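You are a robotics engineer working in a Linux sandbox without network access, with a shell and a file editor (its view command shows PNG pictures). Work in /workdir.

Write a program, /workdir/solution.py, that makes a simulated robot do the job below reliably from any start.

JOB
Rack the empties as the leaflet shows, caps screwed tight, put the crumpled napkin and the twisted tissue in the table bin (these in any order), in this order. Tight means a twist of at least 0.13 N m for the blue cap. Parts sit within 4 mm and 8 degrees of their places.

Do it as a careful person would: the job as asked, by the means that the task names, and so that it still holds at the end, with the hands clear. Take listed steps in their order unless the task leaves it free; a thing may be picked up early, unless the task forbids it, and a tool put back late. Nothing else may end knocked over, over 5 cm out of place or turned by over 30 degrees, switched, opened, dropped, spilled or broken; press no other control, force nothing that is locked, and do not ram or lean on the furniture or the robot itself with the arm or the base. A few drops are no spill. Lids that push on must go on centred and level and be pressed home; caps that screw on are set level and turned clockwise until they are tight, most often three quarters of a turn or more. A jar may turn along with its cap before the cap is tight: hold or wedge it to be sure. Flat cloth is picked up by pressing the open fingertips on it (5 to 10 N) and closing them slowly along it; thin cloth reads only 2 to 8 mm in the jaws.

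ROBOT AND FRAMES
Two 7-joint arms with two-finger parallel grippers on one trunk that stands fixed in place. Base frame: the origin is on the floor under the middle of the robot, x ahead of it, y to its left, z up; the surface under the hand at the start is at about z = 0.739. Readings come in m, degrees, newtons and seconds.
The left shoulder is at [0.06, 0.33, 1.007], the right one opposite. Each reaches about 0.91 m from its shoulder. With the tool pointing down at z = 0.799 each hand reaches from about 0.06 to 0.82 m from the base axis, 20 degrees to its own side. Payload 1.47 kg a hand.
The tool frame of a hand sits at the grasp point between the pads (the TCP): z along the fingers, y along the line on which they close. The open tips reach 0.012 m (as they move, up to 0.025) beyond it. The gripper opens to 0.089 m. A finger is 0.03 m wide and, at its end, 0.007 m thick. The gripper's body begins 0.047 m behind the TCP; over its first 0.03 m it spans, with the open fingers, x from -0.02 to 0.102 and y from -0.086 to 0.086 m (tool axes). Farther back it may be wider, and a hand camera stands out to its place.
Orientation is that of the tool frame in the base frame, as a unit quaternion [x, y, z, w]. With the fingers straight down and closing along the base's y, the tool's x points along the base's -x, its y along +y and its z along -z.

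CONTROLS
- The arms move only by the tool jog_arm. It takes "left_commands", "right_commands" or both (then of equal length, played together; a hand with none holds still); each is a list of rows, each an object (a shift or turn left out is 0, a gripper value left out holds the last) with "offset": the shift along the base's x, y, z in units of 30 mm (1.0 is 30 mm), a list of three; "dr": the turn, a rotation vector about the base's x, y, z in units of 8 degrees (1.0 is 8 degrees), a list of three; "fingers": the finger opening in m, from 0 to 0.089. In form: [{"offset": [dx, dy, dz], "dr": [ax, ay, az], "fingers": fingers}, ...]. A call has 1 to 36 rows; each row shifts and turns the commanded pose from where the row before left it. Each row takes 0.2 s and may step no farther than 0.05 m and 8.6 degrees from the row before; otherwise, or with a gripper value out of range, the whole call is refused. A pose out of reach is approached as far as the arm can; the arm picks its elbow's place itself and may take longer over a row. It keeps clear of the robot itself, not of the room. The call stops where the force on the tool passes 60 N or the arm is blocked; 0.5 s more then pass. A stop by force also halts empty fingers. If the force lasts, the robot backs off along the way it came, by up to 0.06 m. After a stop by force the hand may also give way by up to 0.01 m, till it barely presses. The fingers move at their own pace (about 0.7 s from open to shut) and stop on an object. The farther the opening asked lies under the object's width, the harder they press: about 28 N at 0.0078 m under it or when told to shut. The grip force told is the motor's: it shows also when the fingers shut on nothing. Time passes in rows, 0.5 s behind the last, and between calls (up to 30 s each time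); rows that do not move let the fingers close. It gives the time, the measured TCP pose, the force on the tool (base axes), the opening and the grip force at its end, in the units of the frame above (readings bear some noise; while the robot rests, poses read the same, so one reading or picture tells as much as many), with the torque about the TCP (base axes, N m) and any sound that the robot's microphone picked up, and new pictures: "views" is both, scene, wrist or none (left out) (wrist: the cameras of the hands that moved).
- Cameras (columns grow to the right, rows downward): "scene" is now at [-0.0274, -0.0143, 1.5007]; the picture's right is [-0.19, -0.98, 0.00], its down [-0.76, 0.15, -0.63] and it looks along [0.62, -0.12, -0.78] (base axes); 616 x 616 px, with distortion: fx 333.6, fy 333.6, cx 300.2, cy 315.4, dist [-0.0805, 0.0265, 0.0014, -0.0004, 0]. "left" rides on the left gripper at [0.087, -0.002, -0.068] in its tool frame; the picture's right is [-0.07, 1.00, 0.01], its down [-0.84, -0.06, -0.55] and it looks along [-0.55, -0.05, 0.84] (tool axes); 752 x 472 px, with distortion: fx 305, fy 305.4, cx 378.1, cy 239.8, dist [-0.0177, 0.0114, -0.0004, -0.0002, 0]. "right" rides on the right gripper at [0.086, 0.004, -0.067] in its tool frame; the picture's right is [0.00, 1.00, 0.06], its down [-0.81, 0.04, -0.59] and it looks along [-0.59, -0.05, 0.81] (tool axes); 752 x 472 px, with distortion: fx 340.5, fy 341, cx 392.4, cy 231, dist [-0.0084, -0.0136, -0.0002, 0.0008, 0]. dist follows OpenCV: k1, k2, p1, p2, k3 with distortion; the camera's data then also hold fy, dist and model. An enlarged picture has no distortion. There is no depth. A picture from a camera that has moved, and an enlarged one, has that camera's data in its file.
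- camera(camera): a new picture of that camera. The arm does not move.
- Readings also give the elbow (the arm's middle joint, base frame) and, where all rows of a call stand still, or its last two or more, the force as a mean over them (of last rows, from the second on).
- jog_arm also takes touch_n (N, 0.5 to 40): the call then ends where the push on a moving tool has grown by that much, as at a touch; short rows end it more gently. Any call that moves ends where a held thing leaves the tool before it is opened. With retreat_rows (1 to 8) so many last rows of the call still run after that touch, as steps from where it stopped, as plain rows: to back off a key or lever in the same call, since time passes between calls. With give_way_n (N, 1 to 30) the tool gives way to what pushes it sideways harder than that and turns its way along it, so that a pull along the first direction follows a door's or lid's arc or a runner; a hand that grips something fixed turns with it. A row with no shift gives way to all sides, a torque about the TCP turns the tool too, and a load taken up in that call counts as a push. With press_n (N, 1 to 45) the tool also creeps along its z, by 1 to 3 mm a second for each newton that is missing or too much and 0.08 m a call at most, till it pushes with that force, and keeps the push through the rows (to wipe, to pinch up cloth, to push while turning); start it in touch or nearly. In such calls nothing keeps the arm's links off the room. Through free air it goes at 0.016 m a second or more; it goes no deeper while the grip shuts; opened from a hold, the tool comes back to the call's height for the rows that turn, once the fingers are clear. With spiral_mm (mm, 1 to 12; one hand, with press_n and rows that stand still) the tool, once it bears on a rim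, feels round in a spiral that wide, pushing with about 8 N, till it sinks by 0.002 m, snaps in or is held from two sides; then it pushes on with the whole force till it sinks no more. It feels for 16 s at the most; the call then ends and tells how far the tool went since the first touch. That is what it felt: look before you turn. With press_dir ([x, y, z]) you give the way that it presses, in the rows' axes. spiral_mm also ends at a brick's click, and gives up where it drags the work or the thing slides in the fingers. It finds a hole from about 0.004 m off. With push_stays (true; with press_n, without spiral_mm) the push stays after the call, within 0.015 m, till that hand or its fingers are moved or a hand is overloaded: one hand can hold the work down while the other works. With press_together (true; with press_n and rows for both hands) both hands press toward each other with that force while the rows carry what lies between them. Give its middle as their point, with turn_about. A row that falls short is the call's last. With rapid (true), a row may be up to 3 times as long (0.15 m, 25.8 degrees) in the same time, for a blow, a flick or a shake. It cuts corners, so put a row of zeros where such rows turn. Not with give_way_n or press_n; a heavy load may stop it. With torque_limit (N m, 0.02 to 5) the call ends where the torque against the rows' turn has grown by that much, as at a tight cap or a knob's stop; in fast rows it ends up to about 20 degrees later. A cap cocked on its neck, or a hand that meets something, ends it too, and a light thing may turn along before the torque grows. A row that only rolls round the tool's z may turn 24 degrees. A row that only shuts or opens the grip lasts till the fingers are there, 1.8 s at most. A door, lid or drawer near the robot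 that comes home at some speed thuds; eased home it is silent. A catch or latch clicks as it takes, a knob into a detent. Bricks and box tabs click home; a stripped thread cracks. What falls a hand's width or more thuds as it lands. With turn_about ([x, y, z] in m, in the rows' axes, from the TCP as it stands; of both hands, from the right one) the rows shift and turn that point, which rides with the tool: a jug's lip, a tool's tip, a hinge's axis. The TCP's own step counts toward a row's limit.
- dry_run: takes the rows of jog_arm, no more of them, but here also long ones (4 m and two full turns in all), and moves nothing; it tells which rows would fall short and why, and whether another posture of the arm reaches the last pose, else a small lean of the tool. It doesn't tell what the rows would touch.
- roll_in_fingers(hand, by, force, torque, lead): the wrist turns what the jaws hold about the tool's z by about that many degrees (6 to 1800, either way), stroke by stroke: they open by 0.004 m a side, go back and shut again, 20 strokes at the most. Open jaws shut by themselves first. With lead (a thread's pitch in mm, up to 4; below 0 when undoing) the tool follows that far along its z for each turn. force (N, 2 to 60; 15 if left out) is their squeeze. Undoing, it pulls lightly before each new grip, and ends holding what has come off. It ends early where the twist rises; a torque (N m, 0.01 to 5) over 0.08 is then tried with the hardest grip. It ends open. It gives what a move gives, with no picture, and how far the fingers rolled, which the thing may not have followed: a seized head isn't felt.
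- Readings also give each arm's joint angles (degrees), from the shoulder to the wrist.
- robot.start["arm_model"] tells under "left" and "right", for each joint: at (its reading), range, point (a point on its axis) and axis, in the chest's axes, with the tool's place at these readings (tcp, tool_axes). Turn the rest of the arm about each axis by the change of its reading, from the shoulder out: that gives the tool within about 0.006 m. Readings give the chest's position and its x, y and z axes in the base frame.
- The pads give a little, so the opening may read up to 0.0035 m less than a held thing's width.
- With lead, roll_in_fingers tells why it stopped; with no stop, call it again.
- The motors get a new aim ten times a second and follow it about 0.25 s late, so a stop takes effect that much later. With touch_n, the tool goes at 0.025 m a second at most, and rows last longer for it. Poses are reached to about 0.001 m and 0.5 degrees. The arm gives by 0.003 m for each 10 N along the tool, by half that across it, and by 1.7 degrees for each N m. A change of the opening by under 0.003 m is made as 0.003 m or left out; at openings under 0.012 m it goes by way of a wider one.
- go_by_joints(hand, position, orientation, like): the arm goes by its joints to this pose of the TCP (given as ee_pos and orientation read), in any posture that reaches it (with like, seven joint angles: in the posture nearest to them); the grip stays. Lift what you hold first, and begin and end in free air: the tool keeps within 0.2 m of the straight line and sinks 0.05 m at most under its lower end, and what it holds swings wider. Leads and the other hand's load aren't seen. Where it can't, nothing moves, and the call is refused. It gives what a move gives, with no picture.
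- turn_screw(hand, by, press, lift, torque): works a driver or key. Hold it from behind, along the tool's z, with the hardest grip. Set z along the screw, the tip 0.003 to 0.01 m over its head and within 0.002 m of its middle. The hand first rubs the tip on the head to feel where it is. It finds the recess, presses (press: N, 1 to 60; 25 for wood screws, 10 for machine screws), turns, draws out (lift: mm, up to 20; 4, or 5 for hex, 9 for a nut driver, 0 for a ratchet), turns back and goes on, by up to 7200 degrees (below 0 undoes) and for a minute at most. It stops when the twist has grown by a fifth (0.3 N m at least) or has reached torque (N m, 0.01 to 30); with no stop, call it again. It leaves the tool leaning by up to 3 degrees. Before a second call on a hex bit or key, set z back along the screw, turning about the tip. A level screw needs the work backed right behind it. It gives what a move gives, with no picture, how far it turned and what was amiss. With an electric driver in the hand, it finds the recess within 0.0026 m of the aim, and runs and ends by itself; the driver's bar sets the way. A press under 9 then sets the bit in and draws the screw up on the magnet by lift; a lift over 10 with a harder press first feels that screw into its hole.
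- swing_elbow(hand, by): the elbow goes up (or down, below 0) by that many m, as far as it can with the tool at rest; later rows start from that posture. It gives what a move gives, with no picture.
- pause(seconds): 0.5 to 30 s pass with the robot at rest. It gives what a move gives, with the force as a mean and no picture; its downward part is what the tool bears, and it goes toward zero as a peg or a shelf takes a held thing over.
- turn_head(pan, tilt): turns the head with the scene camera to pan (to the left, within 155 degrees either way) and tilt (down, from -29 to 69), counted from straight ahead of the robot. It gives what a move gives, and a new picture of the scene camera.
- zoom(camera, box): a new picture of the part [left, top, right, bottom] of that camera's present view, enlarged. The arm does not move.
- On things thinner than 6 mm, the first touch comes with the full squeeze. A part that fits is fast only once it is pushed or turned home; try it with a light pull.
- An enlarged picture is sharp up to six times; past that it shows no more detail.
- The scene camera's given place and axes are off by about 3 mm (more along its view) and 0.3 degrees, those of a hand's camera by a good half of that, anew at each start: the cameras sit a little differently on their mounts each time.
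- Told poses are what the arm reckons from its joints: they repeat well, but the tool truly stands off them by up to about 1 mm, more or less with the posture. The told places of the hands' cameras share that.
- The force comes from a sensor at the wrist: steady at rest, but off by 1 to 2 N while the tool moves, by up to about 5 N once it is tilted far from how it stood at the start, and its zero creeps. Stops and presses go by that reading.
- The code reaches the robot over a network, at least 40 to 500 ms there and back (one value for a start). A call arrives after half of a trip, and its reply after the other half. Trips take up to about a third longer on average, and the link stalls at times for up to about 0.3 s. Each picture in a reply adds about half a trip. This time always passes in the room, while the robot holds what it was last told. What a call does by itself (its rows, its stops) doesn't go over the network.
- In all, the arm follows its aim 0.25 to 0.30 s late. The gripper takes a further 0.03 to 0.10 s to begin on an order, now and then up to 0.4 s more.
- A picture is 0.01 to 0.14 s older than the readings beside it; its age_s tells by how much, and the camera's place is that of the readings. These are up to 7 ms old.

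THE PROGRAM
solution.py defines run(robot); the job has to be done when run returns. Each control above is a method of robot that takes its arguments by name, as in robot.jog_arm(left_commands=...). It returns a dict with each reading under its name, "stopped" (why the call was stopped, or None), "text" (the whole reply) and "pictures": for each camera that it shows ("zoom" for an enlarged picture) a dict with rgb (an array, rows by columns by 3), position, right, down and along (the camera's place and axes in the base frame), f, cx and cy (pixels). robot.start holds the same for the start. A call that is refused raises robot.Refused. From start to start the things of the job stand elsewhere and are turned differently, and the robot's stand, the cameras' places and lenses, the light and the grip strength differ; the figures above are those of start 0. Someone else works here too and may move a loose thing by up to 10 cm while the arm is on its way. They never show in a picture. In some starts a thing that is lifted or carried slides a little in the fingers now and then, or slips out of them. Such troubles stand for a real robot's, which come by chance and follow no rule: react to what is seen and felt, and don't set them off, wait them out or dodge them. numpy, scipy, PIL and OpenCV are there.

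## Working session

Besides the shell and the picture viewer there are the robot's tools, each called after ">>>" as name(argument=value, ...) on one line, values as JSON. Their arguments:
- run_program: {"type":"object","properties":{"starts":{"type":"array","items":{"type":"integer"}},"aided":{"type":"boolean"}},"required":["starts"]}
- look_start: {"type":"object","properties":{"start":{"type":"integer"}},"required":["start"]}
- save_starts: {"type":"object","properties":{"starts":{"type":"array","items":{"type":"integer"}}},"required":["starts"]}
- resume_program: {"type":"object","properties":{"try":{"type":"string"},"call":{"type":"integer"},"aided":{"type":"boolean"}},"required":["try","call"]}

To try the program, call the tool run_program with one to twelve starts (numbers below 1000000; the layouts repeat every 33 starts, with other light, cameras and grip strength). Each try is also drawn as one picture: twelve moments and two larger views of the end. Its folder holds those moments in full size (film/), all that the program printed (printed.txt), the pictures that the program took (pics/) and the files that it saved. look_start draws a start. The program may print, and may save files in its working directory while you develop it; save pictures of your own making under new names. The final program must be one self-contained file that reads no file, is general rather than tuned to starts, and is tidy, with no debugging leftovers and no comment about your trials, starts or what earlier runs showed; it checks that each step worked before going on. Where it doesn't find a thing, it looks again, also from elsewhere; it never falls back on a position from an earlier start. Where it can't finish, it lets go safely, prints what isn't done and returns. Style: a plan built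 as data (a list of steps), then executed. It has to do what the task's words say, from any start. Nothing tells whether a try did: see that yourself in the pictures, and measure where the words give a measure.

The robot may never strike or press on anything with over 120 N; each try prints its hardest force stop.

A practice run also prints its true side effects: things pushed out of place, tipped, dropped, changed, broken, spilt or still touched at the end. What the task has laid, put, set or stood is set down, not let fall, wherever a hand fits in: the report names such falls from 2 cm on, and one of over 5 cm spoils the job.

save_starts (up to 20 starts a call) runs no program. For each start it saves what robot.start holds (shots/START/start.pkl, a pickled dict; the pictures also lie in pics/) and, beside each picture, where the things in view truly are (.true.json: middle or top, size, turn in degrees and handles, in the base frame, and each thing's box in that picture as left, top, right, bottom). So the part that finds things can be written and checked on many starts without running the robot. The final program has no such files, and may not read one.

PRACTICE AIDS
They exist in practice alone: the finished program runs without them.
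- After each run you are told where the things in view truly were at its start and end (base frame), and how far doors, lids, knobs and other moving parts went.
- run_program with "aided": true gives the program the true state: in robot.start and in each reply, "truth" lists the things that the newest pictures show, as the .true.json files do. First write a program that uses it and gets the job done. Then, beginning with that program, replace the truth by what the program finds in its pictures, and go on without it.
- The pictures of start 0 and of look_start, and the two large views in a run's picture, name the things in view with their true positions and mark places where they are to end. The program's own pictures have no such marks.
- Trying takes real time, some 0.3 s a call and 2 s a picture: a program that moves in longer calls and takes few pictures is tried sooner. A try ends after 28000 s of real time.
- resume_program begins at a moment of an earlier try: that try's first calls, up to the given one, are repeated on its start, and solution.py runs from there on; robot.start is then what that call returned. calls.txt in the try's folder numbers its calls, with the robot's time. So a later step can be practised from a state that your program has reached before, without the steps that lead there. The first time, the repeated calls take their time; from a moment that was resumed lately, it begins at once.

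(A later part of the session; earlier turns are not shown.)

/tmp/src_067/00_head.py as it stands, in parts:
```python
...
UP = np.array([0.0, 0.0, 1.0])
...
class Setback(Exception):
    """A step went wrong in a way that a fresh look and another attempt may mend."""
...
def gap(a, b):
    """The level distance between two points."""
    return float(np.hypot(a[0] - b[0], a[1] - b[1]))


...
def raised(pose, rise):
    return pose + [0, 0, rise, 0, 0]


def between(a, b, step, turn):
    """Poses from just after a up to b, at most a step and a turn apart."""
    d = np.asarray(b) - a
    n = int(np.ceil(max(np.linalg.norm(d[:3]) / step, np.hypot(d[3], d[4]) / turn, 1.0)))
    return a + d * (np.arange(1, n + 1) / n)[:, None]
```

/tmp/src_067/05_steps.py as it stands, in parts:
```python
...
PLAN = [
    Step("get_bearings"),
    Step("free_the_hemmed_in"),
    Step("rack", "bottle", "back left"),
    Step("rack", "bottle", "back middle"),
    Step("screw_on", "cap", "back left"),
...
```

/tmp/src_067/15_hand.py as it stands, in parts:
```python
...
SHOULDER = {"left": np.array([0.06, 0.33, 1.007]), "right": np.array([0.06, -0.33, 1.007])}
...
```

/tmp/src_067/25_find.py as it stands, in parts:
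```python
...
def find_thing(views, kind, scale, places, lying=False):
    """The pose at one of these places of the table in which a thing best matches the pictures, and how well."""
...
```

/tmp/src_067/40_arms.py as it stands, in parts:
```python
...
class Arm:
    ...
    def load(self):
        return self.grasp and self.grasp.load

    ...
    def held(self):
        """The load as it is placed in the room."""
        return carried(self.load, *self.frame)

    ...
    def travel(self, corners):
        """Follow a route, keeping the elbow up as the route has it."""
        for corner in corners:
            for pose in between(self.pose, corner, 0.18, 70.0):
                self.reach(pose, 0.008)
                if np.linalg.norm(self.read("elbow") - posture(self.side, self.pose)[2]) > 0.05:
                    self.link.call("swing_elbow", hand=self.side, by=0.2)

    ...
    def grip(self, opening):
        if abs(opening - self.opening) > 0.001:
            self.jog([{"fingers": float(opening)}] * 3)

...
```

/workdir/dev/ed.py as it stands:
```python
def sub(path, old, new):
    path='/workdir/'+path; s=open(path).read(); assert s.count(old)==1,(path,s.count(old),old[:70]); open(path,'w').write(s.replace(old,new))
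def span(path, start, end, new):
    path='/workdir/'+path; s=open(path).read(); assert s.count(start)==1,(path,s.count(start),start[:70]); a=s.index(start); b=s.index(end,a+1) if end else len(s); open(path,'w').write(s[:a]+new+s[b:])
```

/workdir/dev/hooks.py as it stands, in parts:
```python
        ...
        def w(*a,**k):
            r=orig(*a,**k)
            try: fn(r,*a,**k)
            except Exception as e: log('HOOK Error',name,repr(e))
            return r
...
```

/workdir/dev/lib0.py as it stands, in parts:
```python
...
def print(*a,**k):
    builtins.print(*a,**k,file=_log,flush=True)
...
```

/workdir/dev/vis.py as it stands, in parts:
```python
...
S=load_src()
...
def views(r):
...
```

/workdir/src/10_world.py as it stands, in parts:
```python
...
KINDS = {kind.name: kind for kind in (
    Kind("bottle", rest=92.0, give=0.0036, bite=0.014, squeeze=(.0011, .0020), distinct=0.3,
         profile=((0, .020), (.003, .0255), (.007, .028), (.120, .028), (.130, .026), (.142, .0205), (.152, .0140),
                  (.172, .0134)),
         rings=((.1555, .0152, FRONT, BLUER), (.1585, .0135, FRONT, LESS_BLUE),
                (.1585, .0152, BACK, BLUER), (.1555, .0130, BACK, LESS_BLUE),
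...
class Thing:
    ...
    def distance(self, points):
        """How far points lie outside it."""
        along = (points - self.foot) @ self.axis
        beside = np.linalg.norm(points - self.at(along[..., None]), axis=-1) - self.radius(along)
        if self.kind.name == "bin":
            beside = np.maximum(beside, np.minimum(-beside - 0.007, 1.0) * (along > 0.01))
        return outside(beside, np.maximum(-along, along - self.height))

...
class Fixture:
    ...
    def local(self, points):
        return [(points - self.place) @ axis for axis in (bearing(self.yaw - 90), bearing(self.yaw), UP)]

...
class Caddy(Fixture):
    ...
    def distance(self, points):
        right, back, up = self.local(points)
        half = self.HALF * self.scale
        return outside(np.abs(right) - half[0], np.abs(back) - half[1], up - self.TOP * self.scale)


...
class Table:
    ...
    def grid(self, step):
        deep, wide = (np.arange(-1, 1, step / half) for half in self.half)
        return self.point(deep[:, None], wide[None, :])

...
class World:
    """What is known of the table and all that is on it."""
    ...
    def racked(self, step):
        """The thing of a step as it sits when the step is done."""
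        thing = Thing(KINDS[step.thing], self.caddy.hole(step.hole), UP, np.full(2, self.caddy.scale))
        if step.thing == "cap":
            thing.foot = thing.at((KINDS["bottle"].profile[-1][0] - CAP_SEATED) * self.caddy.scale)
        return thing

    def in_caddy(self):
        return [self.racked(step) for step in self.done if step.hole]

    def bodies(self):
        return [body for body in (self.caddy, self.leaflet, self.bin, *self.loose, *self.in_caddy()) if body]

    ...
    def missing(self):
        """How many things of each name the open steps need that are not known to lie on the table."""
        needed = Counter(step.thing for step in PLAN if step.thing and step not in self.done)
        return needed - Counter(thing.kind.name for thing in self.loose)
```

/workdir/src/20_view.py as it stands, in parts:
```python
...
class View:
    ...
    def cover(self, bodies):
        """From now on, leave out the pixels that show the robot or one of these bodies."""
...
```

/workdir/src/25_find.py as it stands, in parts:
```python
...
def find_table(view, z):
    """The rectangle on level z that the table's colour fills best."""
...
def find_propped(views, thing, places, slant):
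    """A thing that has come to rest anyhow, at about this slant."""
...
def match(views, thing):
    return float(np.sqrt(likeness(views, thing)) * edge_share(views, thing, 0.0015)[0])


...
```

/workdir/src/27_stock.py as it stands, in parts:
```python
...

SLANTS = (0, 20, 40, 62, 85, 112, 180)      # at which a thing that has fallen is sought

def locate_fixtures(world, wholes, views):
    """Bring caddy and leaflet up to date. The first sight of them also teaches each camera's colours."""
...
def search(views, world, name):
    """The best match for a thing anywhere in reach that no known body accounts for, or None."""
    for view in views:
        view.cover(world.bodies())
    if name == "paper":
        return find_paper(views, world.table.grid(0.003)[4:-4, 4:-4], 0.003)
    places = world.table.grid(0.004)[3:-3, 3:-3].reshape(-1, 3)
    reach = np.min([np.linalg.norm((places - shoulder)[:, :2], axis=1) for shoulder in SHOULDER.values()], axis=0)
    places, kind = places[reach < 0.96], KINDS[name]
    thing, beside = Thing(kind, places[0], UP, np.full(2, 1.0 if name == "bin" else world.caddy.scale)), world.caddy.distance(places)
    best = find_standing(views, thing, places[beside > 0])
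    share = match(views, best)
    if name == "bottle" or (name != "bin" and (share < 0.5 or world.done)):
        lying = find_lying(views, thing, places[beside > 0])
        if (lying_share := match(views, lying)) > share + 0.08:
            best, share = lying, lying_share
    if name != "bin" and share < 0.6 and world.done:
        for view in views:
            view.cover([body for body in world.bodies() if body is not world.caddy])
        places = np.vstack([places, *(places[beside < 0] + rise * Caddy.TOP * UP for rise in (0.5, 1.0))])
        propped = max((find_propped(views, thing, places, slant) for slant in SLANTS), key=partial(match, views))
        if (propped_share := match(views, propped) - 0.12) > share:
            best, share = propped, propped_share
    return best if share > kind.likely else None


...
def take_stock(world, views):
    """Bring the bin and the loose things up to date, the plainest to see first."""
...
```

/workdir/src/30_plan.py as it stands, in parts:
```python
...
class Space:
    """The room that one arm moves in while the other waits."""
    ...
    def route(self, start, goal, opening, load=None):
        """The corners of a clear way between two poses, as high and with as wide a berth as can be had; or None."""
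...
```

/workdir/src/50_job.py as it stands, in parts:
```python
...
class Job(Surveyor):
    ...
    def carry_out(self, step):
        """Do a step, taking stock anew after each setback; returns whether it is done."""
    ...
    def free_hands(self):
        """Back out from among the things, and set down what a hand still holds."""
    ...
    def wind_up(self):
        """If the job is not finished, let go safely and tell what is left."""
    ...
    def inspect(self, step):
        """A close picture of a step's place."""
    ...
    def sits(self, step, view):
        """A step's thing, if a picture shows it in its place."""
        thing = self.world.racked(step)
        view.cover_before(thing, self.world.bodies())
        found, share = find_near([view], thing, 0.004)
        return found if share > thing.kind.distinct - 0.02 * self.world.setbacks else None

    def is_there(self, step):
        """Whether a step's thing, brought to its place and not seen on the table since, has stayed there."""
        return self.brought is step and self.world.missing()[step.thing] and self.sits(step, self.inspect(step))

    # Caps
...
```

```bash
cd /workdir/dev; cat t_things.py; echo ------; cat t_ly.py; echo ------; cat exp/topple.py; echo ------; cat all.sh sits.sh; echo -----; cat hooks.py; cat mkexp build
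```

```text
from vis import *
from hooks import NAMES
from dataclasses import replace
for L in (map(int,sys.argv[1:]) if sys.argv[1:] else data.surveys()):
    r=data.load(L); t0=time.time(); C,V=views(r)
    w=S.World(S.find_table(V[0],0.739)); full=[V[0],V[4],V[6]]; use=V[1:]
    S.locate_fixtures(w,full,use); S.take_stock(w,use); out=f'{L:2d}'; t1=time.time()-t0
    for th in [w.bin]+w.loose:
        name=th.kind.name
        e,x=min([(np.hypot(*(th.middle[:2]-x['centre'][:2])),x) for x in r['T'] if x['name'] in NAMES[name]] or [(9,0)],key=lambda p:p[0])
        f=S.follow(use,w,th); out+="" if f else "LOST"; f=f or th
        out+=f'|{name[:3]} {S.match(use,f)*100 if name!="paper" else 0:2.0f} {e*1000:.0f}'
        if th.toppled: g=S.refit(use,S.shifted(f,np.array([0,0,180.])),S.FINE); out+=f' L{S.wrap(S.angle_of(th.axis)-x["yaw"]):.0f} flip {S.match(use,g)*100:.0f}'
    for v in V: v.cover(w.bodies())
    G=w.table.grid(0.004)[3:-3,3:-3].reshape(-1,3); G=G[np.minimum(*[np.linalg.norm((G-sh)[:,:2],axis=1) for sh in S.SHOULDER.values()])<0.96]
    out+=' ('+' '.join(f'{S.find_thing(use,S.KINDS[n],np.full(2,w.caddy.scale),G,ly)[1]*100:.0f}' for n,ly in(('glass',0),('glass',1),('cap',0),('can',0),('cup',0),('cup',1),('bottle',0),('bottle',1)))+')'
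    p=S.search(use,w,'paper')
    print(out,p and p.middle,dict(w.missing()) or '',round(t1),flush=True)
    cv2.imwrite(f'/workdir/out/t{L}.png',np.vstack([np.hstack([draw(v,w.bodies()+[p]*bool(p)) for v in V[1:4]]),np.pad(np.hstack([draw(V[i],w.bodies()+[p]*bool(p)) for i in (5,7)]),((0,0),(0,616*3-752*2),(0,0)))]))
------
from vis import *
from dataclasses import replace
for L in map(int,sys.argv[1:]):
    if L%2: continue
    r=data.load(L); C,V=views(r)
    w=S.World(S.find_table(V[0],0.739)); full=[V[0],V[4],V[6]]; use=V[1:]
    S.locate_fixtures(w,full,use); S.take_stock(w,use); out=f'{L:2d}'
    G=w.table.grid(0.004)[3:-3,3:-3].reshape(-1,3)
    for th in w.loose:
        if th.kind.name in('paper','bottle'): continue
        for v in V: v.cover([b for b in w.bodies() if b is not th])
        out+=f' {th.kind.name} '+'/'.join(f'{S.find_thing(use,th.kind,th.scale,G,ly)[1]*100:.0f}' for ly in (0,1))
    print(out)
------


def run(robot):
    job = Job(robot)
    job.carry_out(PLAN[0])
    w = job.world
    mode = int(w.caddy.place[0] * 1000) % 1
    def knock(name):
        thing = [t for t in w.loose if t.kind.name == name and t.upright][0]
        tr = relay(w, thing)
        arm = job.take(tr)
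        if name == "cap":
            return arm
        job.hover(arm, tr.landing)
        p = pose_with(arm.load, tr.landing.foot + 0.045 * UP, arm.pose[3], min(arm.pose[4] + 48, 70))[0]
        tl = [t for t in (48, 40, 34, -34, -40) if Space(w, arm.side).clearance(pose_with(arm.load, tr.landing.foot + 0.02 * UP, arm.pose[3], arm.pose[4] + t), 0.088)[0] > 0.003]
        if not tl: raise Setback("no tilt")
        p = pose_with(arm.load, tr.landing.foot + 0.045 * UP, arm.pose[3], arm.pose[4] + tl[0])[0]
        arm.move(p)
        arm.feel_down(raised(p, -0.035), 2.5, 0.002)
        arm.grip(0.088); arm.grasp = None
        arm.move(raised(arm.pose, 0.12))
        job.survey()
    try:
        job.turn_over(knock("cap"))
        job.survey()
        arm = knock("cap")
        orig, n = Arm.pinch, [0]
        def once(self, *a):
            n[0] += 1
            if n[0] == 2: raise Setback("left on edge")
            orig(self, *a)
        Arm.pinch = once
        try: job.turn_over(arm)
        except Setback as e: print("SETUP", e)
        Arm.pinch = orig
        job.free_hands(); w.loose.pop(); job.survey()
    except Setback as e:
        print("SETUP", e); job.free_hands(); job.survey()
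    for name in ("can", "glass", "cup"):
        try: knock(name)
        except Exception as e:
            print("SETUP", repr(e)); job.free_hands(); job.survey()
    print("SETUP DONE")
    try:
        for step in PLAN[1:]:
            if not job.carry_out(step):
                job.free_hands()
            print("Done:", step)
    finally:
        job.wind_up()
------
#!/bin/bash
cd /workdir/dev; export OMP_NUM_THREADS=1 OPENBLAS_NUM_THREADS=1
python3 $1 0 1 2 3 4 5 6 7 8 9 > /tmp/a 2>&1 & python3 $1 10 11 12 13 14 15 16 17 18 19 > /tmp/b 2>&1; wait; cat /tmp/a /tmp/b
(for r in 036_start34 036_start44 036_start46 036_start47 036_start49 036_start52 024_start42 024_start50 024_start51 021_start40 021_start41 021_start48 $@; do echo $r; done) | xargs -P 2 -n1 python t_sits.py > /tmp/sits.txt 2>/tmp/err.txt; tail -2 /tmp/err.txt; python - <<'E'
import numpy as np,collections
D=collections.defaultdict(list)
for l in open('/tmp/sits.txt'):
    w=l.split(); D[w[0],w[1],'near' if float(w[5])<.19 else 'far'].append(list(map(float,w[2:5])))
for k in sorted(D):
    a=np.array(D[k]); ps=[0,10,50] if k[1]=='1' else [50,95,100]
    print(*k,len(a),*(np.percentile(a[:,i],ps).round(2) for i in range(3)))
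E
-----
import numpy as np, pickle, time, builtins, traceback, copy, os
from scipy.spatial.transform import Rotation
NAMES={'bottle':'drained bottle','can':'drained can','glass':'used tumbler','cup':'paper cup','cap':'blue cap','bin':'table bin','paper':('crumpled napkin','twisted tissue'),'caddy':'clearing caddy'}
def mm(v): return '['+' '.join(f'{x*1000:.1f}' for x in v)+']'
def ps(p): return '('+' '.join(f'{x:.3f}' for x in p[:3])+''.join(f' {x:.0f}' for x in p[3:])+')'
def install(G):
    f=open('log.txt','w'); fc=open('moves.txt','w'); st={'n':0,'truth':[],'last':{}, 'job':None,'pics':0,'t0':time.time()}; recs=[]
    def log(*a):
        for o in (f,fc): builtins.print(f'[{st["n"]}]',*a,file=o,flush=True)
    def pr(*a):
        log('>>',*a)
        if a[0]=='Not done:': builtins.print(a[0],a[1][:40])
    G['print']=pr
    def truth(name,p):
        c=[t for t in st['truth'] if t['name'] in NAMES[name] and 'centre' in t]
        return min(c,key=lambda t:np.linalg.norm(np.array(t['centre'])-p),default=None)
    def err(th):
        if th is None: return 'None'
        t=truth(th.kind.name,th.middle)
        if not t: return 'at'+ps(th.middle)
        return 'err'+mm(th.middle-t['centre'])+(f' tilt {t.get("tilt")}/{np.degrees(np.arccos(np.clip(th.axis[2],-1,1))):.1f}' if t.get('tilt') is not None else '')
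    def cerr(c):
        t=truth('caddy',c.place)
        return ('err'+mm(c.point([0,0,.02])-t['centre'])+f' yaw {G["wrap"](c.yaw-90-t["yaw"]):.1f} s {c.scale:.3f}/{max(t["size"])/.27:.3f}') if t else ps(c.place)+f' {c.yaw:.1f} {c.scale:.3f}'
    def after(owner,name,fn):
        orig=owner[name] if isinstance(owner,dict) else getattr(owner,name)
        def w(*a,**k):
            r=orig(*a,**k)
            try: fn(r,*a,**k)
            except Exception as e: log('HOOK Error',name,repr(e))
            return r
        owner.__setitem__(name,w) if isinstance(owner,dict) else setattr(owner,name,w)
    def call(r,link,control,**k):
        st['n']+=1
        if r.get('truth') and r.get('pictures'):
            st['truth']=r['truth']
            for t in r['truth']:
                if 'centre' not in t: continue
                c=np.array(t['centre']); seen=st.setdefault('seen',{}).setdefault(t['name'],[]); d=min((np.linalg.norm(c-o) for o in seen),default=0)
                if d>.008 and st['job'].world.done and not any(a.grasp and np.linalg.norm(a.pose[:3]-c)<.13 and t['name'] in NAMES[a.load.kind.name] for a in st['job'].arms.values()): log('  !!NEW',t['name'],ps(c),t.get('tilt'),f'{d*1000:.0f}')
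                if d>.001 or not seen: seen.append(c)
        if control in('camera','zoom'):
            st['pics']+=1; builtins.print(f'[{st["n"]}]',control,k,file=fc,flush=True)
            pic=dict(next(iter(r['pictures'].values()))); pic.pop('rgb'); j=st['job']
            w=j.world; T=lambda t:t and (t.kind.name,t.foot.copy(),t.axis.copy(),t.scale.copy()); F=lambda c:c and (c.place.copy(),c.yaw,c.scale)
            recs.append(dict(n=st['n'],cam=k['camera'],zoom=control=='zoom',pic=pic,truth=r.get('truth'),readings={a:b for a,b in link.readings.items() if a.startswith(('left','right'))},
              camera=copy.deepcopy(j.cameras[k['camera']].__dict__),table=w.table and copy.deepcopy((w.table.centre,w.table.yaw,w.table.half)),caddy=F(w.caddy),leaflet=F(w.leaflet),bin=T(w.bin),loose=[T(t) for t in w.loose],done=[G['PLAN'].index(s) for s in w.done],loads={h:T(a.load) for h,a in j.arms.items()}))
            return
        h=st['h']=k.get('hand') or ('left' if 'left_commands' in k else 'right' if 'right_commands' in k else st.get('h','left')); a=st['job'].arms[h]
        rows=k.get(h+'_commands',[]); opt={x:(np.round(y,4).tolist()) for x,y in k.items() if x in('touch_n','press_n','torque_limit','spiral_mm')}
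        extra=[l for l in r['text'].split('\n') if not l.startswith(('left_','right_','clock','chest','head')) and 'joints allow' not in l and l!=r['stopped'] and control!='swing_elbow']
        builtins.print(f'[{st["n"]}] {r["clock"]}',h[0],control if control!='jog_arm' else f'{len(rows)}r',opt or '',ps(a.pose),'F',r[h+'_ft_force'],'T',r[h+'_torque'],'w',r[h+'_grip_width'],r[h+'_finger_force'],'q',np.round(r[h+'_joint angles']).astype(int).tolist(),(r['stopped'] or '')[:90],' | '.join(extra)[:300],file=fc,flush=True)
        if st['job'].world.table: st['wall']=min(st.get('wall',1),float(st['job'].world.table.distance(a.read('elbow'))))
        if extra: builtins.print(f'[{st["n"]}] TEXT',' | '.join(extra)[:200],file=f,flush=True)
    after(G['Link'],'call',call)
    def tag(what):
        if recs: recs[-1].setdefault('tags',[]).append(what)
    def fn(r,views,thing,spread):
        if len(views)==1: log('  near','neck' if thing.kind is G['NECK'] else thing.kind.name,f'q={r[1]:.2f}',err(r[0]),'moved',mm((r[0].middle-thing.middle)[:2]))
    after(G,'find_near',fn)
    after(G,'find_close',lambda r,view,thing,spread,*a:tag(('spot',thing.kind.name,thing.middle.copy(),spread)) if thing in st['job'].world.loose+[st['job'].world.bin] else None)
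    def fl(r,view,load,place,axes):
        b=G['carried'](r,place,axes); log('  load',load.kind.name,f'q={G["edge_share"]([view],b,.0005)[0]:.2f}',err(b),'dfoot',mm(r.foot-load.foot)); tag(('load',))
    after(G,'find_load',fl)
    after(G,'follow_caddy',lambda r,views,c,*a:(log('  caddy',f'q={r[1]:.2f}',cerr(r[0])),tag(('caddy',))))
    after(G,'search',lambda r,v,w,name:log('  search',name,r and ps(r.middle),'lying' if r and r.toppled else '',f'{G["match"](v,r):.2f}' if r and name!='paper' else '') if w.done or r is None else None)
    def mu(r,view,cap):
        sp=cap.radius(0)*G['bearing'](G['ALL_ROUND']); rim,ins=(view.log[...,1][view.cells(view.project(cap.at(cap.height)+np.multiply.outer(p,sp)))[0]] for p in ((0.85,0.93),(0.6,0.7)))
        log('  mouth',r,f'{np.percentile(rim.max(0)-ins.mean(0),30):.2f}',err(cap))
    after(G,'is_mouth_up',mu)
    J=G['Job']
    def sv(r,j,*a,**k):
        st['truth']=[t for x in recs[-8:] for t in (x['truth'] or [])]
        es=[(np.linalg.norm((t.middle-truth(t.kind.name,t.middle)['centre'])[:2]),t.kind.name) for t in j.world.loose+[j.world.bin] if t and truth(t.kind.name,t.middle)]
        log('  survey',k or '','missing',dict(j.world.missing()),' '.join(f'{n[:3]}{e*1000:.0f}' for e,n in es)); tag(('survey',))
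    after(J,'survey',sv)
    def lvl():
        z=[t['foot_top_z'][0] for x in recs[:9] for t in (x['truth'] or []) if t['name'] in('blue cap','drained can','used tumbler','paper cup') and 'foot_top_z' in t]
        return np.mean(z) if z else 0
    after(J,'touch_table',lambda r,j:log('  level',f'{j.world.level:.4f} true {lvl():.4f}'))
    after(J,'true_up_cameras',lambda r,j:log('  trued',cerr(j.world.caddy),*(n+mm(c.mount) for n,c in j.cameras.items())))
    after(G,'next_transfer',lambda r,*a:log('  transfer',r and f'{r.side} {r.thing.kind.name} tilt {r.grasp.tilt} pick{ps(r.pick)} -> {type(r.landing).__name__}{ps(r.landing.foot)}'))
    def sits(r,j,step,view):
        log('  sits',bool(r),'model',err(j.world.racked(step))); tag(('sits',G['PLAN'].index(step)))
    after(J,'sits',sits)
    A=G['Arm']
    after(A,'feel_down',lambda r,a,p,force,step:log(f'  down short {r*1000:.1f}') if step<0.002 or abs(r)>0.0015 else None)
    after(A,'twist',lambda r,a,c,ang,press,tq:log(f'  twist {r[0]:.0f}/{ang:.0f} press {press:.0f} stop {r[1]} z {a.pose[2]:.4f} F',a.read('ft_force'),'Tz',a.read('torque')[2]))
    after(A,'grip',lambda r,a,w:log(f'  grip {w*1000:.1f} -> {a.opening*1000:.1f} {a.read("finger_force")}N') if a.way_out and not a.grasp and w<a.way_out[0]-0.004 else None)
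    init=J.__init__
    def ji(s,robot): init(s,robot); st['job']=s
    J.__init__=ji
    orig=G['run']
    def run(robot):
        try: orig(robot)
        except Exception as e: log(traceback.format_exc()); builtins.print('CRASHED',repr(e))
        finally:
            log('END elbow-wall',round(st.get('wall',1),3),'pics',st['pics'],'real',round(time.time()-st['t0']),'cpu',round(time.process_time()),'clock',st['job'].link.readings.get('clock'),'MB',__import__('resource').getrusage(0).ru_maxrss//1024); pickle.dump(recs,open('recs.pkl','wb'))
    return run
#!/bin/bash
# dev/mkexp NAME : src + dev/exp/NAME.py (defines run) + logging hooks
cd /workdir; cat src/*.py dev/exp/$1.py dev/wrap.py > solution.py; python3 -m py_compile solution.py; rm -rf __pycache__
#!/bin/bash
# dev/build [final]
cd /workdir; cat src/*.py > solution.py; [ "$1" = final ] || cat dev/wrap.py >> solution.py
python3 -m pyflakes solution.py 2>/dev/null; python3 -m py_compile solution.py && wc -l solution.py; rm -rf __pycache__
```

```bash
cd /workdir/dev; cat t_plan.py; echo -----; cat t_lying.py; echo ----; cat t_over.py; ls ../runs | tail -30
```

```text
from vis import *
import pickle,os
from dataclasses import replace
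def world(L):
    w=pickle.load(open(f'/workdir/out/w{L}.pkl','rb')); w.done=[]; w.__dict__.pop('racked',0)
    for t in w.loose+[w.bin]: t.kind=S.KINDS[t.kind.name]
    return w
if __name__=='__main__':
  for L in map(int,sys.argv[1:]):
    w=world(L); t0=time.time(); out=f'{L:2d}'
    def do(tr):
        w.loose.remove(tr.thing)
        return f'{tr.thing.kind.name[:2]}-{tr.side[0]}{tr.grasp.tilt:.0f}'
    for i,st in enumerate(S.PLAN):
        later=replace(w,loose=[],done=S.PLAN[:i])
        for th in [t for t in w.loose if t.kind.name==st.thing and not any(S.picks(later,t))]:
            tr=S.relay(w,th); out+=' early:'+(do(tr) if tr else 'FAIL')
            if tr: w.loose.append(th.set_down(tr.landing.foot))
    for st in S.PLAN:
        if not st.thing: continue
        landing=S.landing_of(w,st)
        out+=' '
        for _ in range(4):
            tr=S.next_transfer(w,st.thing,landing)
            if tr is None: out+='FAIL'; break
            out+=do(tr)
            if st.thing=='cap' and tr.landing is landing: out+=f'/{10*len(landing.stroke(S.Space(w,tr.side),tr.grasp))-10}'
            if tr.landing is landing: break
            w.loose.append(tr.thing.set_down(tr.landing.foot)); out+='>'
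        w.done.append(st)
    print(out,round(time.time()-t0),flush=True)
-----
from rep import *
import time
rng=np.random.default_rng(int(sys.argv[1])); runs=['024_start44','024_start42','024_start49','024_start50','024_start51']
res=[]
def chain(w,step):
    o=[]
    for _ in range(5):
        L=S.landing_of(w,step); tr=S.next_transfer(w,step.thing,L)
        if tr is None: return o+['NONE']
        o.append(f'{tr.thing.kind.name[:3]}{tr.side[0]}{tr.grasp.tilt:.0f}{type(tr.landing).__name__[0]}')
        if tr.landing is L: return o
        w=w.after(tr.thing,tr.landing.lying if isinstance(tr.landing,S.Lay) else tr.thing.set_down(tr.landing.foot))
    return o+['LONG']
if sys.argv[1]=='0': print(chain(world(recs(runs[0])[480]),S.PLAN[8]))
for i in range(int(sys.argv[2])):
    r=runs[i%len(runs)]; k=[3,6,8][rng.integers(3)]; step=S.PLAN[k]
    x=[x for x in recs(r).values() if len(x['done'])==k and not any(x['loads'].values())][0]; w=world(x)
    th=[t for t in w.loose if t.kind.name==step.thing][0]
    while 1:
        spot=np.array([*(th.middle[:2]+rng.normal(0,.08,2)),w.level]); ly=th.laid_down(spot,rng.uniform(0,360))
        d=spot-w.table.centre
        if abs(d@S.bearing(w.table.yaw))<w.table.half[0]-.02 and abs(d@S.bearing(w.table.yaw+90))<w.table.half[1]-.04 and S.nearest_body(ly.skin(),[b for b in w.bodies() if b is not th])>0: break
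    t=time.time(); o=chain(w.after(th,ly),step); res.append(o[-1] not in('NONE','LONG'))
    if len(o)!=2 or not res[-1]: print(r[-2:],ps(spot),round(S.angle_of(ly.axis)),f'r{min(S.gap(spot,s) for s in S.SHOULDER.values()):.2f} wall{w.table.distance(spot):.2f} near{S.nearest_body(ly.skin(),[b for b in w.bodies() if b is not th],.1):.3f}',*o,f'{time.time()-t:.0f}s')
print(sum(res),len(res))
----
from rep import *
for r in sys.argv[1:]:
    try:
        R=recs(r)
    except Exception as e: print(r,'skip'); continue
    ns=[n for n,x in R.items() if ('survey',) in x.get('tags',[]) and 11 in x['done']][:1]
    n0=[n for n,x in R.items() if ('survey',) in x.get('tags',[]) and not x['done']][-1:]
    o=[]
    for n in ns+n0:
        vs,w,xs=survey_views(r,n); w.done=S.PLAN[:12]; oo=[]
        for th in w.in_caddy():
            for v in vs: v.cover_before(th,[b for b in (w.bin,*w.in_caddy()) if S.gap(b.foot,th.foot)>.02])
            sh,seen=S.edge_share(vs,th,.002); oo.append(f'{th.kind.name[:3]}{sh:.2f}/{seen:.1f}')
        o.append(' '.join(oo))
        if os.environ.get('SHOW') and n in ns:
            show([(i,crop(v,w.in_caddy()[:2],400)) for i,v in enumerate(vs) if v.cells(v.project(w.caddy.place))[1]],cols=4,width=400)
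    print(r,*o,sep='\n   ')
056_start34
057_start34
058_start34
059_start34
060_start34
061_start68
062_start68
063_start34
063_start52
063_start66
063_start68
063_start71
063_start73
064_start34
064_start52
064_start68
065_start49
065_start52
065_start68
066_start52
066_start68
067_start34
067_start52
067_start68
067_start74
067_start75
067_start76
068_start34
068_start52
068_start68
```

```bash
cd /workdir/dev; rm -f t_ly.py; python - <<'E'
from ed import *
sub('dev/t_things.py',"""    out+=' ('+' '.join(f'{S.find_thing(use,S.KINDS[n],np.full(2,w.caddy.scale),G,ly)[1]*100:.0f}' for n,ly in(('glass',0),('glass',1),('cap',0),('can',0),('cup',0),('cup',1),('bottle',0),('bottle',1)))+')'
""","""    w.done=S.PLAN[:1]; t2=time.time()
    for n in ('glass','cap','can','cup','bottle'):
        g=S.search(use,w,n)
        if g: out+=f' FALSE {n} {S.match(use,g):.2f} sl{g.slant:.0f} cad{w.caddy.distance(g.middle):.2f}'
    out+=f' {time.time()-t2:.0f}s'
""")
sub('dev/exp/topple.py',"t.upright","not t.toppled")
sub('dev/t_over.py',"[b for b in (w.bin,*w.in_caddy()) if S.gap(b.foot,th.foot)>.02]","w.bodies()")
E
cd ..; dev/build; cd dev; timeout 570 ./all.sh t_things.py
```

```text
2192 solution.py
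```

```bash
pkill -f t_things.py; cat /tmp/a /tmp/b
```

```text
 0|bin 86 4|cup 87 5|can 59 1|bot 66 2|bot 69 2 L-96 flip 31|pap  0 8|pap  0 1|cap 99 2|cap 97 2|gla 81 3|gla 79 4 FALSE glass 0.47 sl176 cad0.04 115s None  29
 1|bin 76 2|cup 68 3|can 72 1|bot 64 2|bot 70 2 L-96 flip 31|pap  0 7|pap  0 2|cap 105 2|cap 53 1|gla 86 2|gla 80 2 FALSE glass 0.46 sl175 cad0.04 105s None  29
 2|bin 71 1|cup 98 1|can 78 2|bot 76 1 L-97 flip 34|bot 56 2|pap  0 4|pap  0 2|cap 98 1|cap 79 1|gla 52 2|gla 43 1 FALSE glass 0.46 sl179 cad0.04 FALSE can 0.21 sl90 cad0.65 102s None  33
 3|bin 78 2|cup 92 1|can 47 2|bot 70 1 L-96 flip 31|bot 51 1|pap  0 3|pap  0 2|cap 104 1|cap 99 2|gla 78 1|gla 70 0 103s None  32
10|bin 73 4|cup 103 1|can 61 1|bot 65 2 L-97 flip 32|bot 54 1|pap  0 6|pap  0 1|cap 104 2|cap 99 1|gla 82 2|gla 73 4 114s None  30
11|bin 88 7|cup 97 4|can 73 7|bot 69 6 L-96 flip 29|bot 37 3|pap  0 11|pap  0 3|cap 106 6|cap 105 6|gla 77 7|gla 75 8 FALSE glass 0.48 sl178 cad0.04 107s None  29
12|bin 84 0|cup 92 1|can 48 3|bot 70 2 L-96 flip 31|bot 54 3|pap  0 7|pap  0 1|cap 94 1|cap 72 0|gla 72 3|gla 66 1 102s None  32
13|bin 91 1|cup 89 2|can 75 1|bot 70 0|bot 72 1 L-96 flip 34|pap  0 8|pap  0 2|cap 100 1|cap 99 2|gla 88 1|gla 79 3 FALSE glass 0.47 sl179 cad0.05 109s None  28
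```

```bash
cd /workdir/dev; python - <<'E'
from ed import *
sub('src/27_stock.py',"SLANTS = (0, 20, 40, 62, 85, 112, 180)      #","SLANTS = (0, 20, 40, 62, 85, 112)       #")
sub('src/50_job.py','''        """Whether a step's thing, brought to its place and not seen on the table since, has stayed there."""
        return self.brought is step and self.world.missing()[step.thing] and self.sits(step, self.inspect(step))
''','''        """Whether a step's thing, brought to its place and not seen elsewhere since, has stayed there."""
        world = self.world
        for thing in list(world.loose):
            if np.linalg.norm(thing.middle - world.racked(step).middle) < 0.012:
                self.brought = step
                world.loose.remove(thing)
        return self.brought is step and world.missing()[step.thing] and self.sits(step, self.inspect(step))
''')
E
cat > t_false.py <<'E'
from vis import *
for L in map(int,sys.argv[1:]):
    r=data.load(L); C,V=views(r)
    w=S.World(S.find_table(V[0],0.739)); full=[V[0],V[4],V[6]]; use=V[1:]
    S.locate_fixtures(w,full,use); S.take_stock(w,use); out=f'{L:2d}'
    G=w.table.grid(0.004)[3:-3,3:-3].reshape(-1,3); G=G[np.minimum(*[np.linalg.norm((G-sh)[:,:2],axis=1) for sh in S.SHOULDER.values()])<0.96]
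    b=w.caddy.distance(G); G=np.vstack([G,*(G[b<0]+k*.04*S.UP for k in (.5,1))])
    for v in use: v.cover([x for x in w.bodies() if x is not w.caddy])
    for n in ('glass','cup'):
        th=S.Thing(S.KINDS[n],G[0],S.UP,np.full(2,w.caddy.scale))
        out+=f' {n} '+' '.join(f'{S.match(use,S.find_propped(use,th,G,s))*100:2.0f}' for s in S.SLANTS)
    print(out,flush=True)
E
cd ..; dev/build; cd dev; timeout 570 ./all.sh t_false.py || cat /tmp/a /tmp/b
```

```text
2197 solution.py
 0 glass 37 37 37 43 44 38 cup 44 49 36 14 20 18
 1 glass 31 37 38 33 31 34 cup 40 34 36  3  4  5
 2 glass 33 38 42 38 35 38 cup 37 37 42  7 10 12
 3 glass 26 34 41 41 38 34 cup 39 46 32 25 14 23
 4 glass 35 38 44 36 41 41 cup 34 37 35  1  0  2
 5 glass 31 34 39 36 44 36 cup 37 25 36  2  7  7
 6 glass 37 31 37 36 39 36 cup 38 32 32  3  2  4
 7 glass 33 32 38 40 45 38 cup 45 28 38  6  4  5
 8 glass 37 35 32 35 44 44 cup 42 44 34  0  9  0
 9 glass 27 33 41 40 34 40 cup 31 43 38 15 26 21
10 glass 37 33 39 37 42 31 cup 38 42 30  5  4  5
11 glass 30 31 43 32 37 33 cup 41 37 45  5 11  8
12 glass 34 34 39 32 42 36 cup 42 46 40  0 13 13
13 glass 37 39 37 46 41 39 cup 34 31 40  9 16 12
14 glass 34 35 45 36 39 36 cup 32 32 40 10 16 17
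15 glass 31 34 33 34 41 37 cup 40 39 39  6  7  6
16 glass 30 32 38 40 38 42 cup 39 38 34 11  3 12
17 glass 36 36 38 33 41 39 cup 43 43 41  2  2  1
18 glass 39 40 35 38 40 38 cup 31 38 39  0  0  3
19 glass 38 38 43 45 39 41 cup 38 37 45  9  3  4
```

```bash
cd /workdir/dev; python - <<'E'
from ed import *
sub('src/27_stock.py',"match(views, propped) - 0.12","match(views, propped) - 0.15")
E
cat > exp/drop.py <<'E'


def run(robot):
    job = Job(robot)
    rng = np.random.default_rng(int(robot.start["pictures"]["scene"]["rgb"].sum()))
    todo = {PLAN[i] for i in (3, 5, 6, 7, 8, 9, 10)}
    now = [None]
    hover = job.hover
    def dropping(arm, landing):
        if now[0] in todo and not any(t.toppled for t in [arm.held]):
            todo.discard(now[0])
            pose, _ = landing.pose(Space(job.world, arm.side), arm.grasp)
            corners = Space(job.world, arm.side).route(arm.pose, raised(pose, landing.rise), arm.opening, arm.load)
            way, here = [], arm.pose
            for i, c in enumerate(corners):
                way += [(i, p) for p in between(here, c, 0.01, 5)]; here = c
            i, p = way[int(rng.uniform(0.1, 0.95) * len(way))]
            arm.travel([*corners[:i], p])
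            w = arm.opening
            print("SETUP drop", arm.load.kind.name, np.round(arm.held.foot - job.world.level * UP, 3), "caddy", np.round(job.world.caddy.local(arm.held.foot), 3))
            arm.grip(w + 0.015); arm.grip(w - 0.002)
            raise Setback("left the tool")
        return hover(arm, landing)
    job.hover = dropping
    try:
        for step in PLAN:
            now[0] = step
            if not job.carry_out(step):
                job.free_hands()
                print("SETUP gave up", step)
            print("Done:", step)
    finally:
        job.wind_up()
E
cd ..; dev/mkexp drop; cat dev/sum
```

```text
#!/usr/bin/env python3
import sys,glob,re
for d in sorted(sum((glob.glob(f'/workdir/runs/{a}*') for a in sys.argv[1:]),[]),key=lambda d:(d[:17],len(d),d)):
    o=[]
    for l in open(d+'/log.txt'):
        w=l.split()
        if len(w)<2: continue
        if w[1]=='transfer': o.append('|'+(w[3][:3]+w[2][0]+w[5][:-2] if len(w)>4 else 'NONE'))
        elif w[1]=='grip' and 0.4<float(w[-1][:-1])<15: o.append('g'+w[-1][:-1])
        elif w[1]=='down' and not -3<float(w[3])<7 and not (o and [x for x in o if x[0]=='|'][-1:] and [x for x in o if x[0]=='|'][-1].startswith('|cap') and float(w[3])<11): o.append('d'+w[3])
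        elif w[1]=='near' and float(w[3][2:])<.56 and not(w[2]=='bottle' and 'tilt 9' in l): o.append(f'q{w[0]}{w[2]}{w[3][3:]}')
        elif w[1]=='mouth': o.append('m'+w[3])
        elif w[1]=='twist': o.append('t'+w[2].split('/')[0]+'!') if w[6]=='True' else None
        elif w[1]=='TEXT': o.append('<'+' '.join(w[2:])[:40]+'>')
        elif w[1]=='>>' and w[2]!='Done:': o.append('\n   '+l.strip()[:110]+'\n   ')
        elif w[1]=='load' and (m:=re.search(r'err\[(.*?)\].*dfoot \[(.*?)\]',l)):
            e,f=(max(abs(float(x)) for x in g.split()) for g in m.groups())
            if e>3 or f>6: o.append(f'L{w[0]}e{e:.0f}f{f:.0f}')
        elif w[1]=='END': o.append(' '.join(w[6:]))
        elif 'Error' in l: o.append(l)
    print(d.split('/')[-1],' '.join(o))
```

>>> run_program(starts=[77,78,79,80], aided=true)

```text
start 77: the program ran to its end; ended at 2206 s after 1467 calls; force stops 0; side effects: none; picture: runs/069_start77/film.png
truly, at the start (base frame, m): drained bottle middle [0.448, 0.297, 0.822], turned 16.0 degrees; drained bottle middle [0.55, -0.315, 0.765], turned 178.0 degrees; drained can middle [0.826, -0.329, 0.804], turned -78.0 degrees; used tumbler middle [0.629, -0.474, 0.782], turned 76.0 degrees; used tumbler middle [0.658, -0.358, 0.782], turned 71.0 degrees; paper cup middle [0.537, 0.183, 0.775], turned -164.0 degrees; blue cap middle [0.491, -0.101, 0.748], turned 14.0 degrees; blue cap middle [0.553, -0.165, 0.748], turned 88.0 degrees; crumpled napkin middle [0.502, 0.394, 0.754]; twisted tissue middle [0.536, 0.274, 0.752]; clearing caddy middle [0.681, -0.031, 0.759], turned -112.0 degrees; table bin middle [0.769, 0.402, 0.807], turned -46.0 degrees
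truly, at the end (base frame, m): drained bottle middle [0.752, 0.033, 0.828], turned -90.0 degrees; drained bottle middle [0.722, -0.048, 0.828], turned -62.0 degrees; drained can middle [0.689, -0.126, 0.81], turned -74.0 degrees; used tumbler middle [0.68, 0.063, 0.788], turned -54.0 degrees; used tumbler middle [0.648, -0.018, 0.788], turned -161.0 degrees; paper cup middle [0.614, -0.099, 0.795], turned 146.0 degrees; blue cap middle [0.752, 0.033, 0.906], turned 178.0 degrees; crumpled napkin middle [0.755, 0.43, 0.767]; twisted tissue middle [0.774, 0.401, 0.759]
Not done: screw on cap (back middle)

start 78: the program ran to its end; ended at 2252 s after 1360 calls; force stops 0; side effects: none; picture: runs/069_start78/film.png
truly, at the start (base frame, m): drained bottle middle [0.728, -0.281, 0.837], turned 76.0 degrees; drained bottle middle [0.544, -0.404, 0.771], turned 177.0 degrees; drained can middle [0.624, -0.378, 0.816], turned 68.0 degrees; used tumbler middle [0.739, -0.389, 0.791], turned -125.0 degrees; used tumbler middle [0.645, 0.351, 0.791], turned 180.0 degrees; paper cup middle [0.559, 0.144, 0.783], turned -95.0 degrees; blue cap middle [0.464, -0.153, 0.752], turned -134.0 degrees; blue cap middle [0.453, 0.159, 0.752], turned 34.0 degrees; crumpled napkin middle [0.544, 0.351, 0.757]; twisted tissue middle [0.559, 0.227, 0.755]; clearing caddy middle [0.664, -0.087, 0.766], turned -75.0 degrees
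truly, at the end (base frame, m): drained bottle middle [0.686, 0.02, 0.843], turned 65.0 degrees; drained bottle middle [0.71, -0.075, 0.843], turned 117.0 degrees; drained can middle [0.543, -0.137, 0.773], turned 16.0 degrees; used tumbler middle [0.625, -0.098, 0.798], turned -55.0 degrees; used tumbler middle [0.601, -0.004, 0.798], turned 80.0 degrees; paper cup middle [0.651, -0.191, 0.789], turned -114.0 degrees; blue cap middle [0.686, 0.02, 0.931], turned -24.0 degrees; blue cap middle [0.71, -0.075, 0.931], turned 60.0 degrees; crumpled napkin middle [0.676, 0.199, 0.763]; table bin top [0.709, 0.195, 0.75], turned -113.0 degrees; twisted tissue middle [0.708, 0.18, 0.765]
Not done: rack can (back right); rack glass (front

start 79: the program ran to its end; ended at 4011 s after 2454 calls; force stops 0; side effects: clr tissue on the floor; picture: runs/069_start79/film.png
truly, at the start (base frame, m): drained bottle middle [0.583, -0.762, 0.835], turned -20.0 degrees; drained bottle middle [0.354, -0.562, 0.772], turned 127.0 degrees; drained can middle [0.441, -0.296, 0.815], turned 42.0 degrees; used tumbler middle [0.571, -0.197, 0.791], turned 131.0 degrees; used tumbler middle [0.875, -0.089, 0.791], turned 101.0 degrees; paper cup middle [0.442, -0.714, 0.783], turned -34.0 degrees; blue cap middle [0.469, -0.229, 0.753], turned 132.0 degrees; blue cap middle [0.455, -0.6, 0.753], turned -61.0 degrees; crumpled napkin middle [0.721, -0.003, 0.759]; twisted tissue middle [0.665, -0.114, 0.757]; clearing caddy middle [0.589, -0.409, 0.766], turned -128.0 degrees; table bin middle [0.739, -0.208, 0.811], turned 79.0 degrees
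truly, at the end (base frame, m): drained bottle middle [0.694, -0.368, 0.843], turned 12.0 degrees; drained bottle middle [0.627, -0.438, 0.841], turned -39.0 degrees; drained can middle [0.57, -0.513, 0.821], turned -10.0 degrees; used tumbler middle [0.622, -0.329, 0.813], turned 122.0 degrees; used tumbler middle [0.626, -0.202, 0.774], turned 76.0 degrees; paper cup middle [0.501, -0.458, 0.789], turned 7.0 degrees; blue cap middle [0.566, -0.397, 0.768], turned -160.0 degrees; blue cap middle [0.708, -0.373, 0.927], turned -45.0 degrees; twisted tissue middle [0.295, 0.058, 0.013]
Not done: screw on cap (back middle); rack glass (

start 80: the program ran to its end; ended at 2156 s after 1316 calls; force stops 0; side effects: none; picture: runs/069_start80/film.png
truly, at the start (base frame, m): drained bottle middle [0.499, -0.312, 0.814], turned -10.0 degrees; drained bottle middle [0.431, -0.463, 0.755], turned 139.0 degrees; drained can middle [0.65, -0.479, 0.796], turned 92.0 degrees; used tumbler middle [0.674, 0.101, 0.773], turned 115.0 degrees; used tumbler middle [0.568, -0.639, 0.773], turned 19.0 degrees; paper cup middle [0.591, -0.061, 0.766], turned 144.0 degrees; blue cap middle [0.451, -0.163, 0.737], turned -100.0 degrees; blue cap middle [0.413, -0.295, 0.737], turned -171.0 degrees; crumpled napkin middle [0.6, 0.145, 0.744]; twisted tissue middle [0.594, 0.02, 0.742]; table bin middle [0.808, -0.012, 0.794], turned -22.0 degrees; clearing caddy middle [0.686, -0.253, 0.75], turned -68.0 degrees
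truly, at the end (base frame, m): drained bottle middle [0.695, -0.153, 0.82], turned -61.0 degrees; drained bottle middle [0.729, -0.235, 0.82], turned -102.0 degrees; drained can middle [0.831, -0.107, 0.756], turned -48.0 degrees; used tumbler middle [0.619, -0.186, 0.779], turned 126.0 degrees; used tumbler middle [0.653, -0.267, 0.779], turned -172.0 degrees; paper cup middle [0.686, -0.348, 0.771], turned 79.0 degrees; blue cap middle [0.729, -0.235, 0.9], turned -82.0 degrees; blue cap middle [0.695, -0.153, 0.9], turned 116.0 degrees; crumpled napkin middle [0.823, 0.02, 0.754]; twisted tissue middle [0.819, -0.01, 0.756]
Not done: rack can (back right)
```

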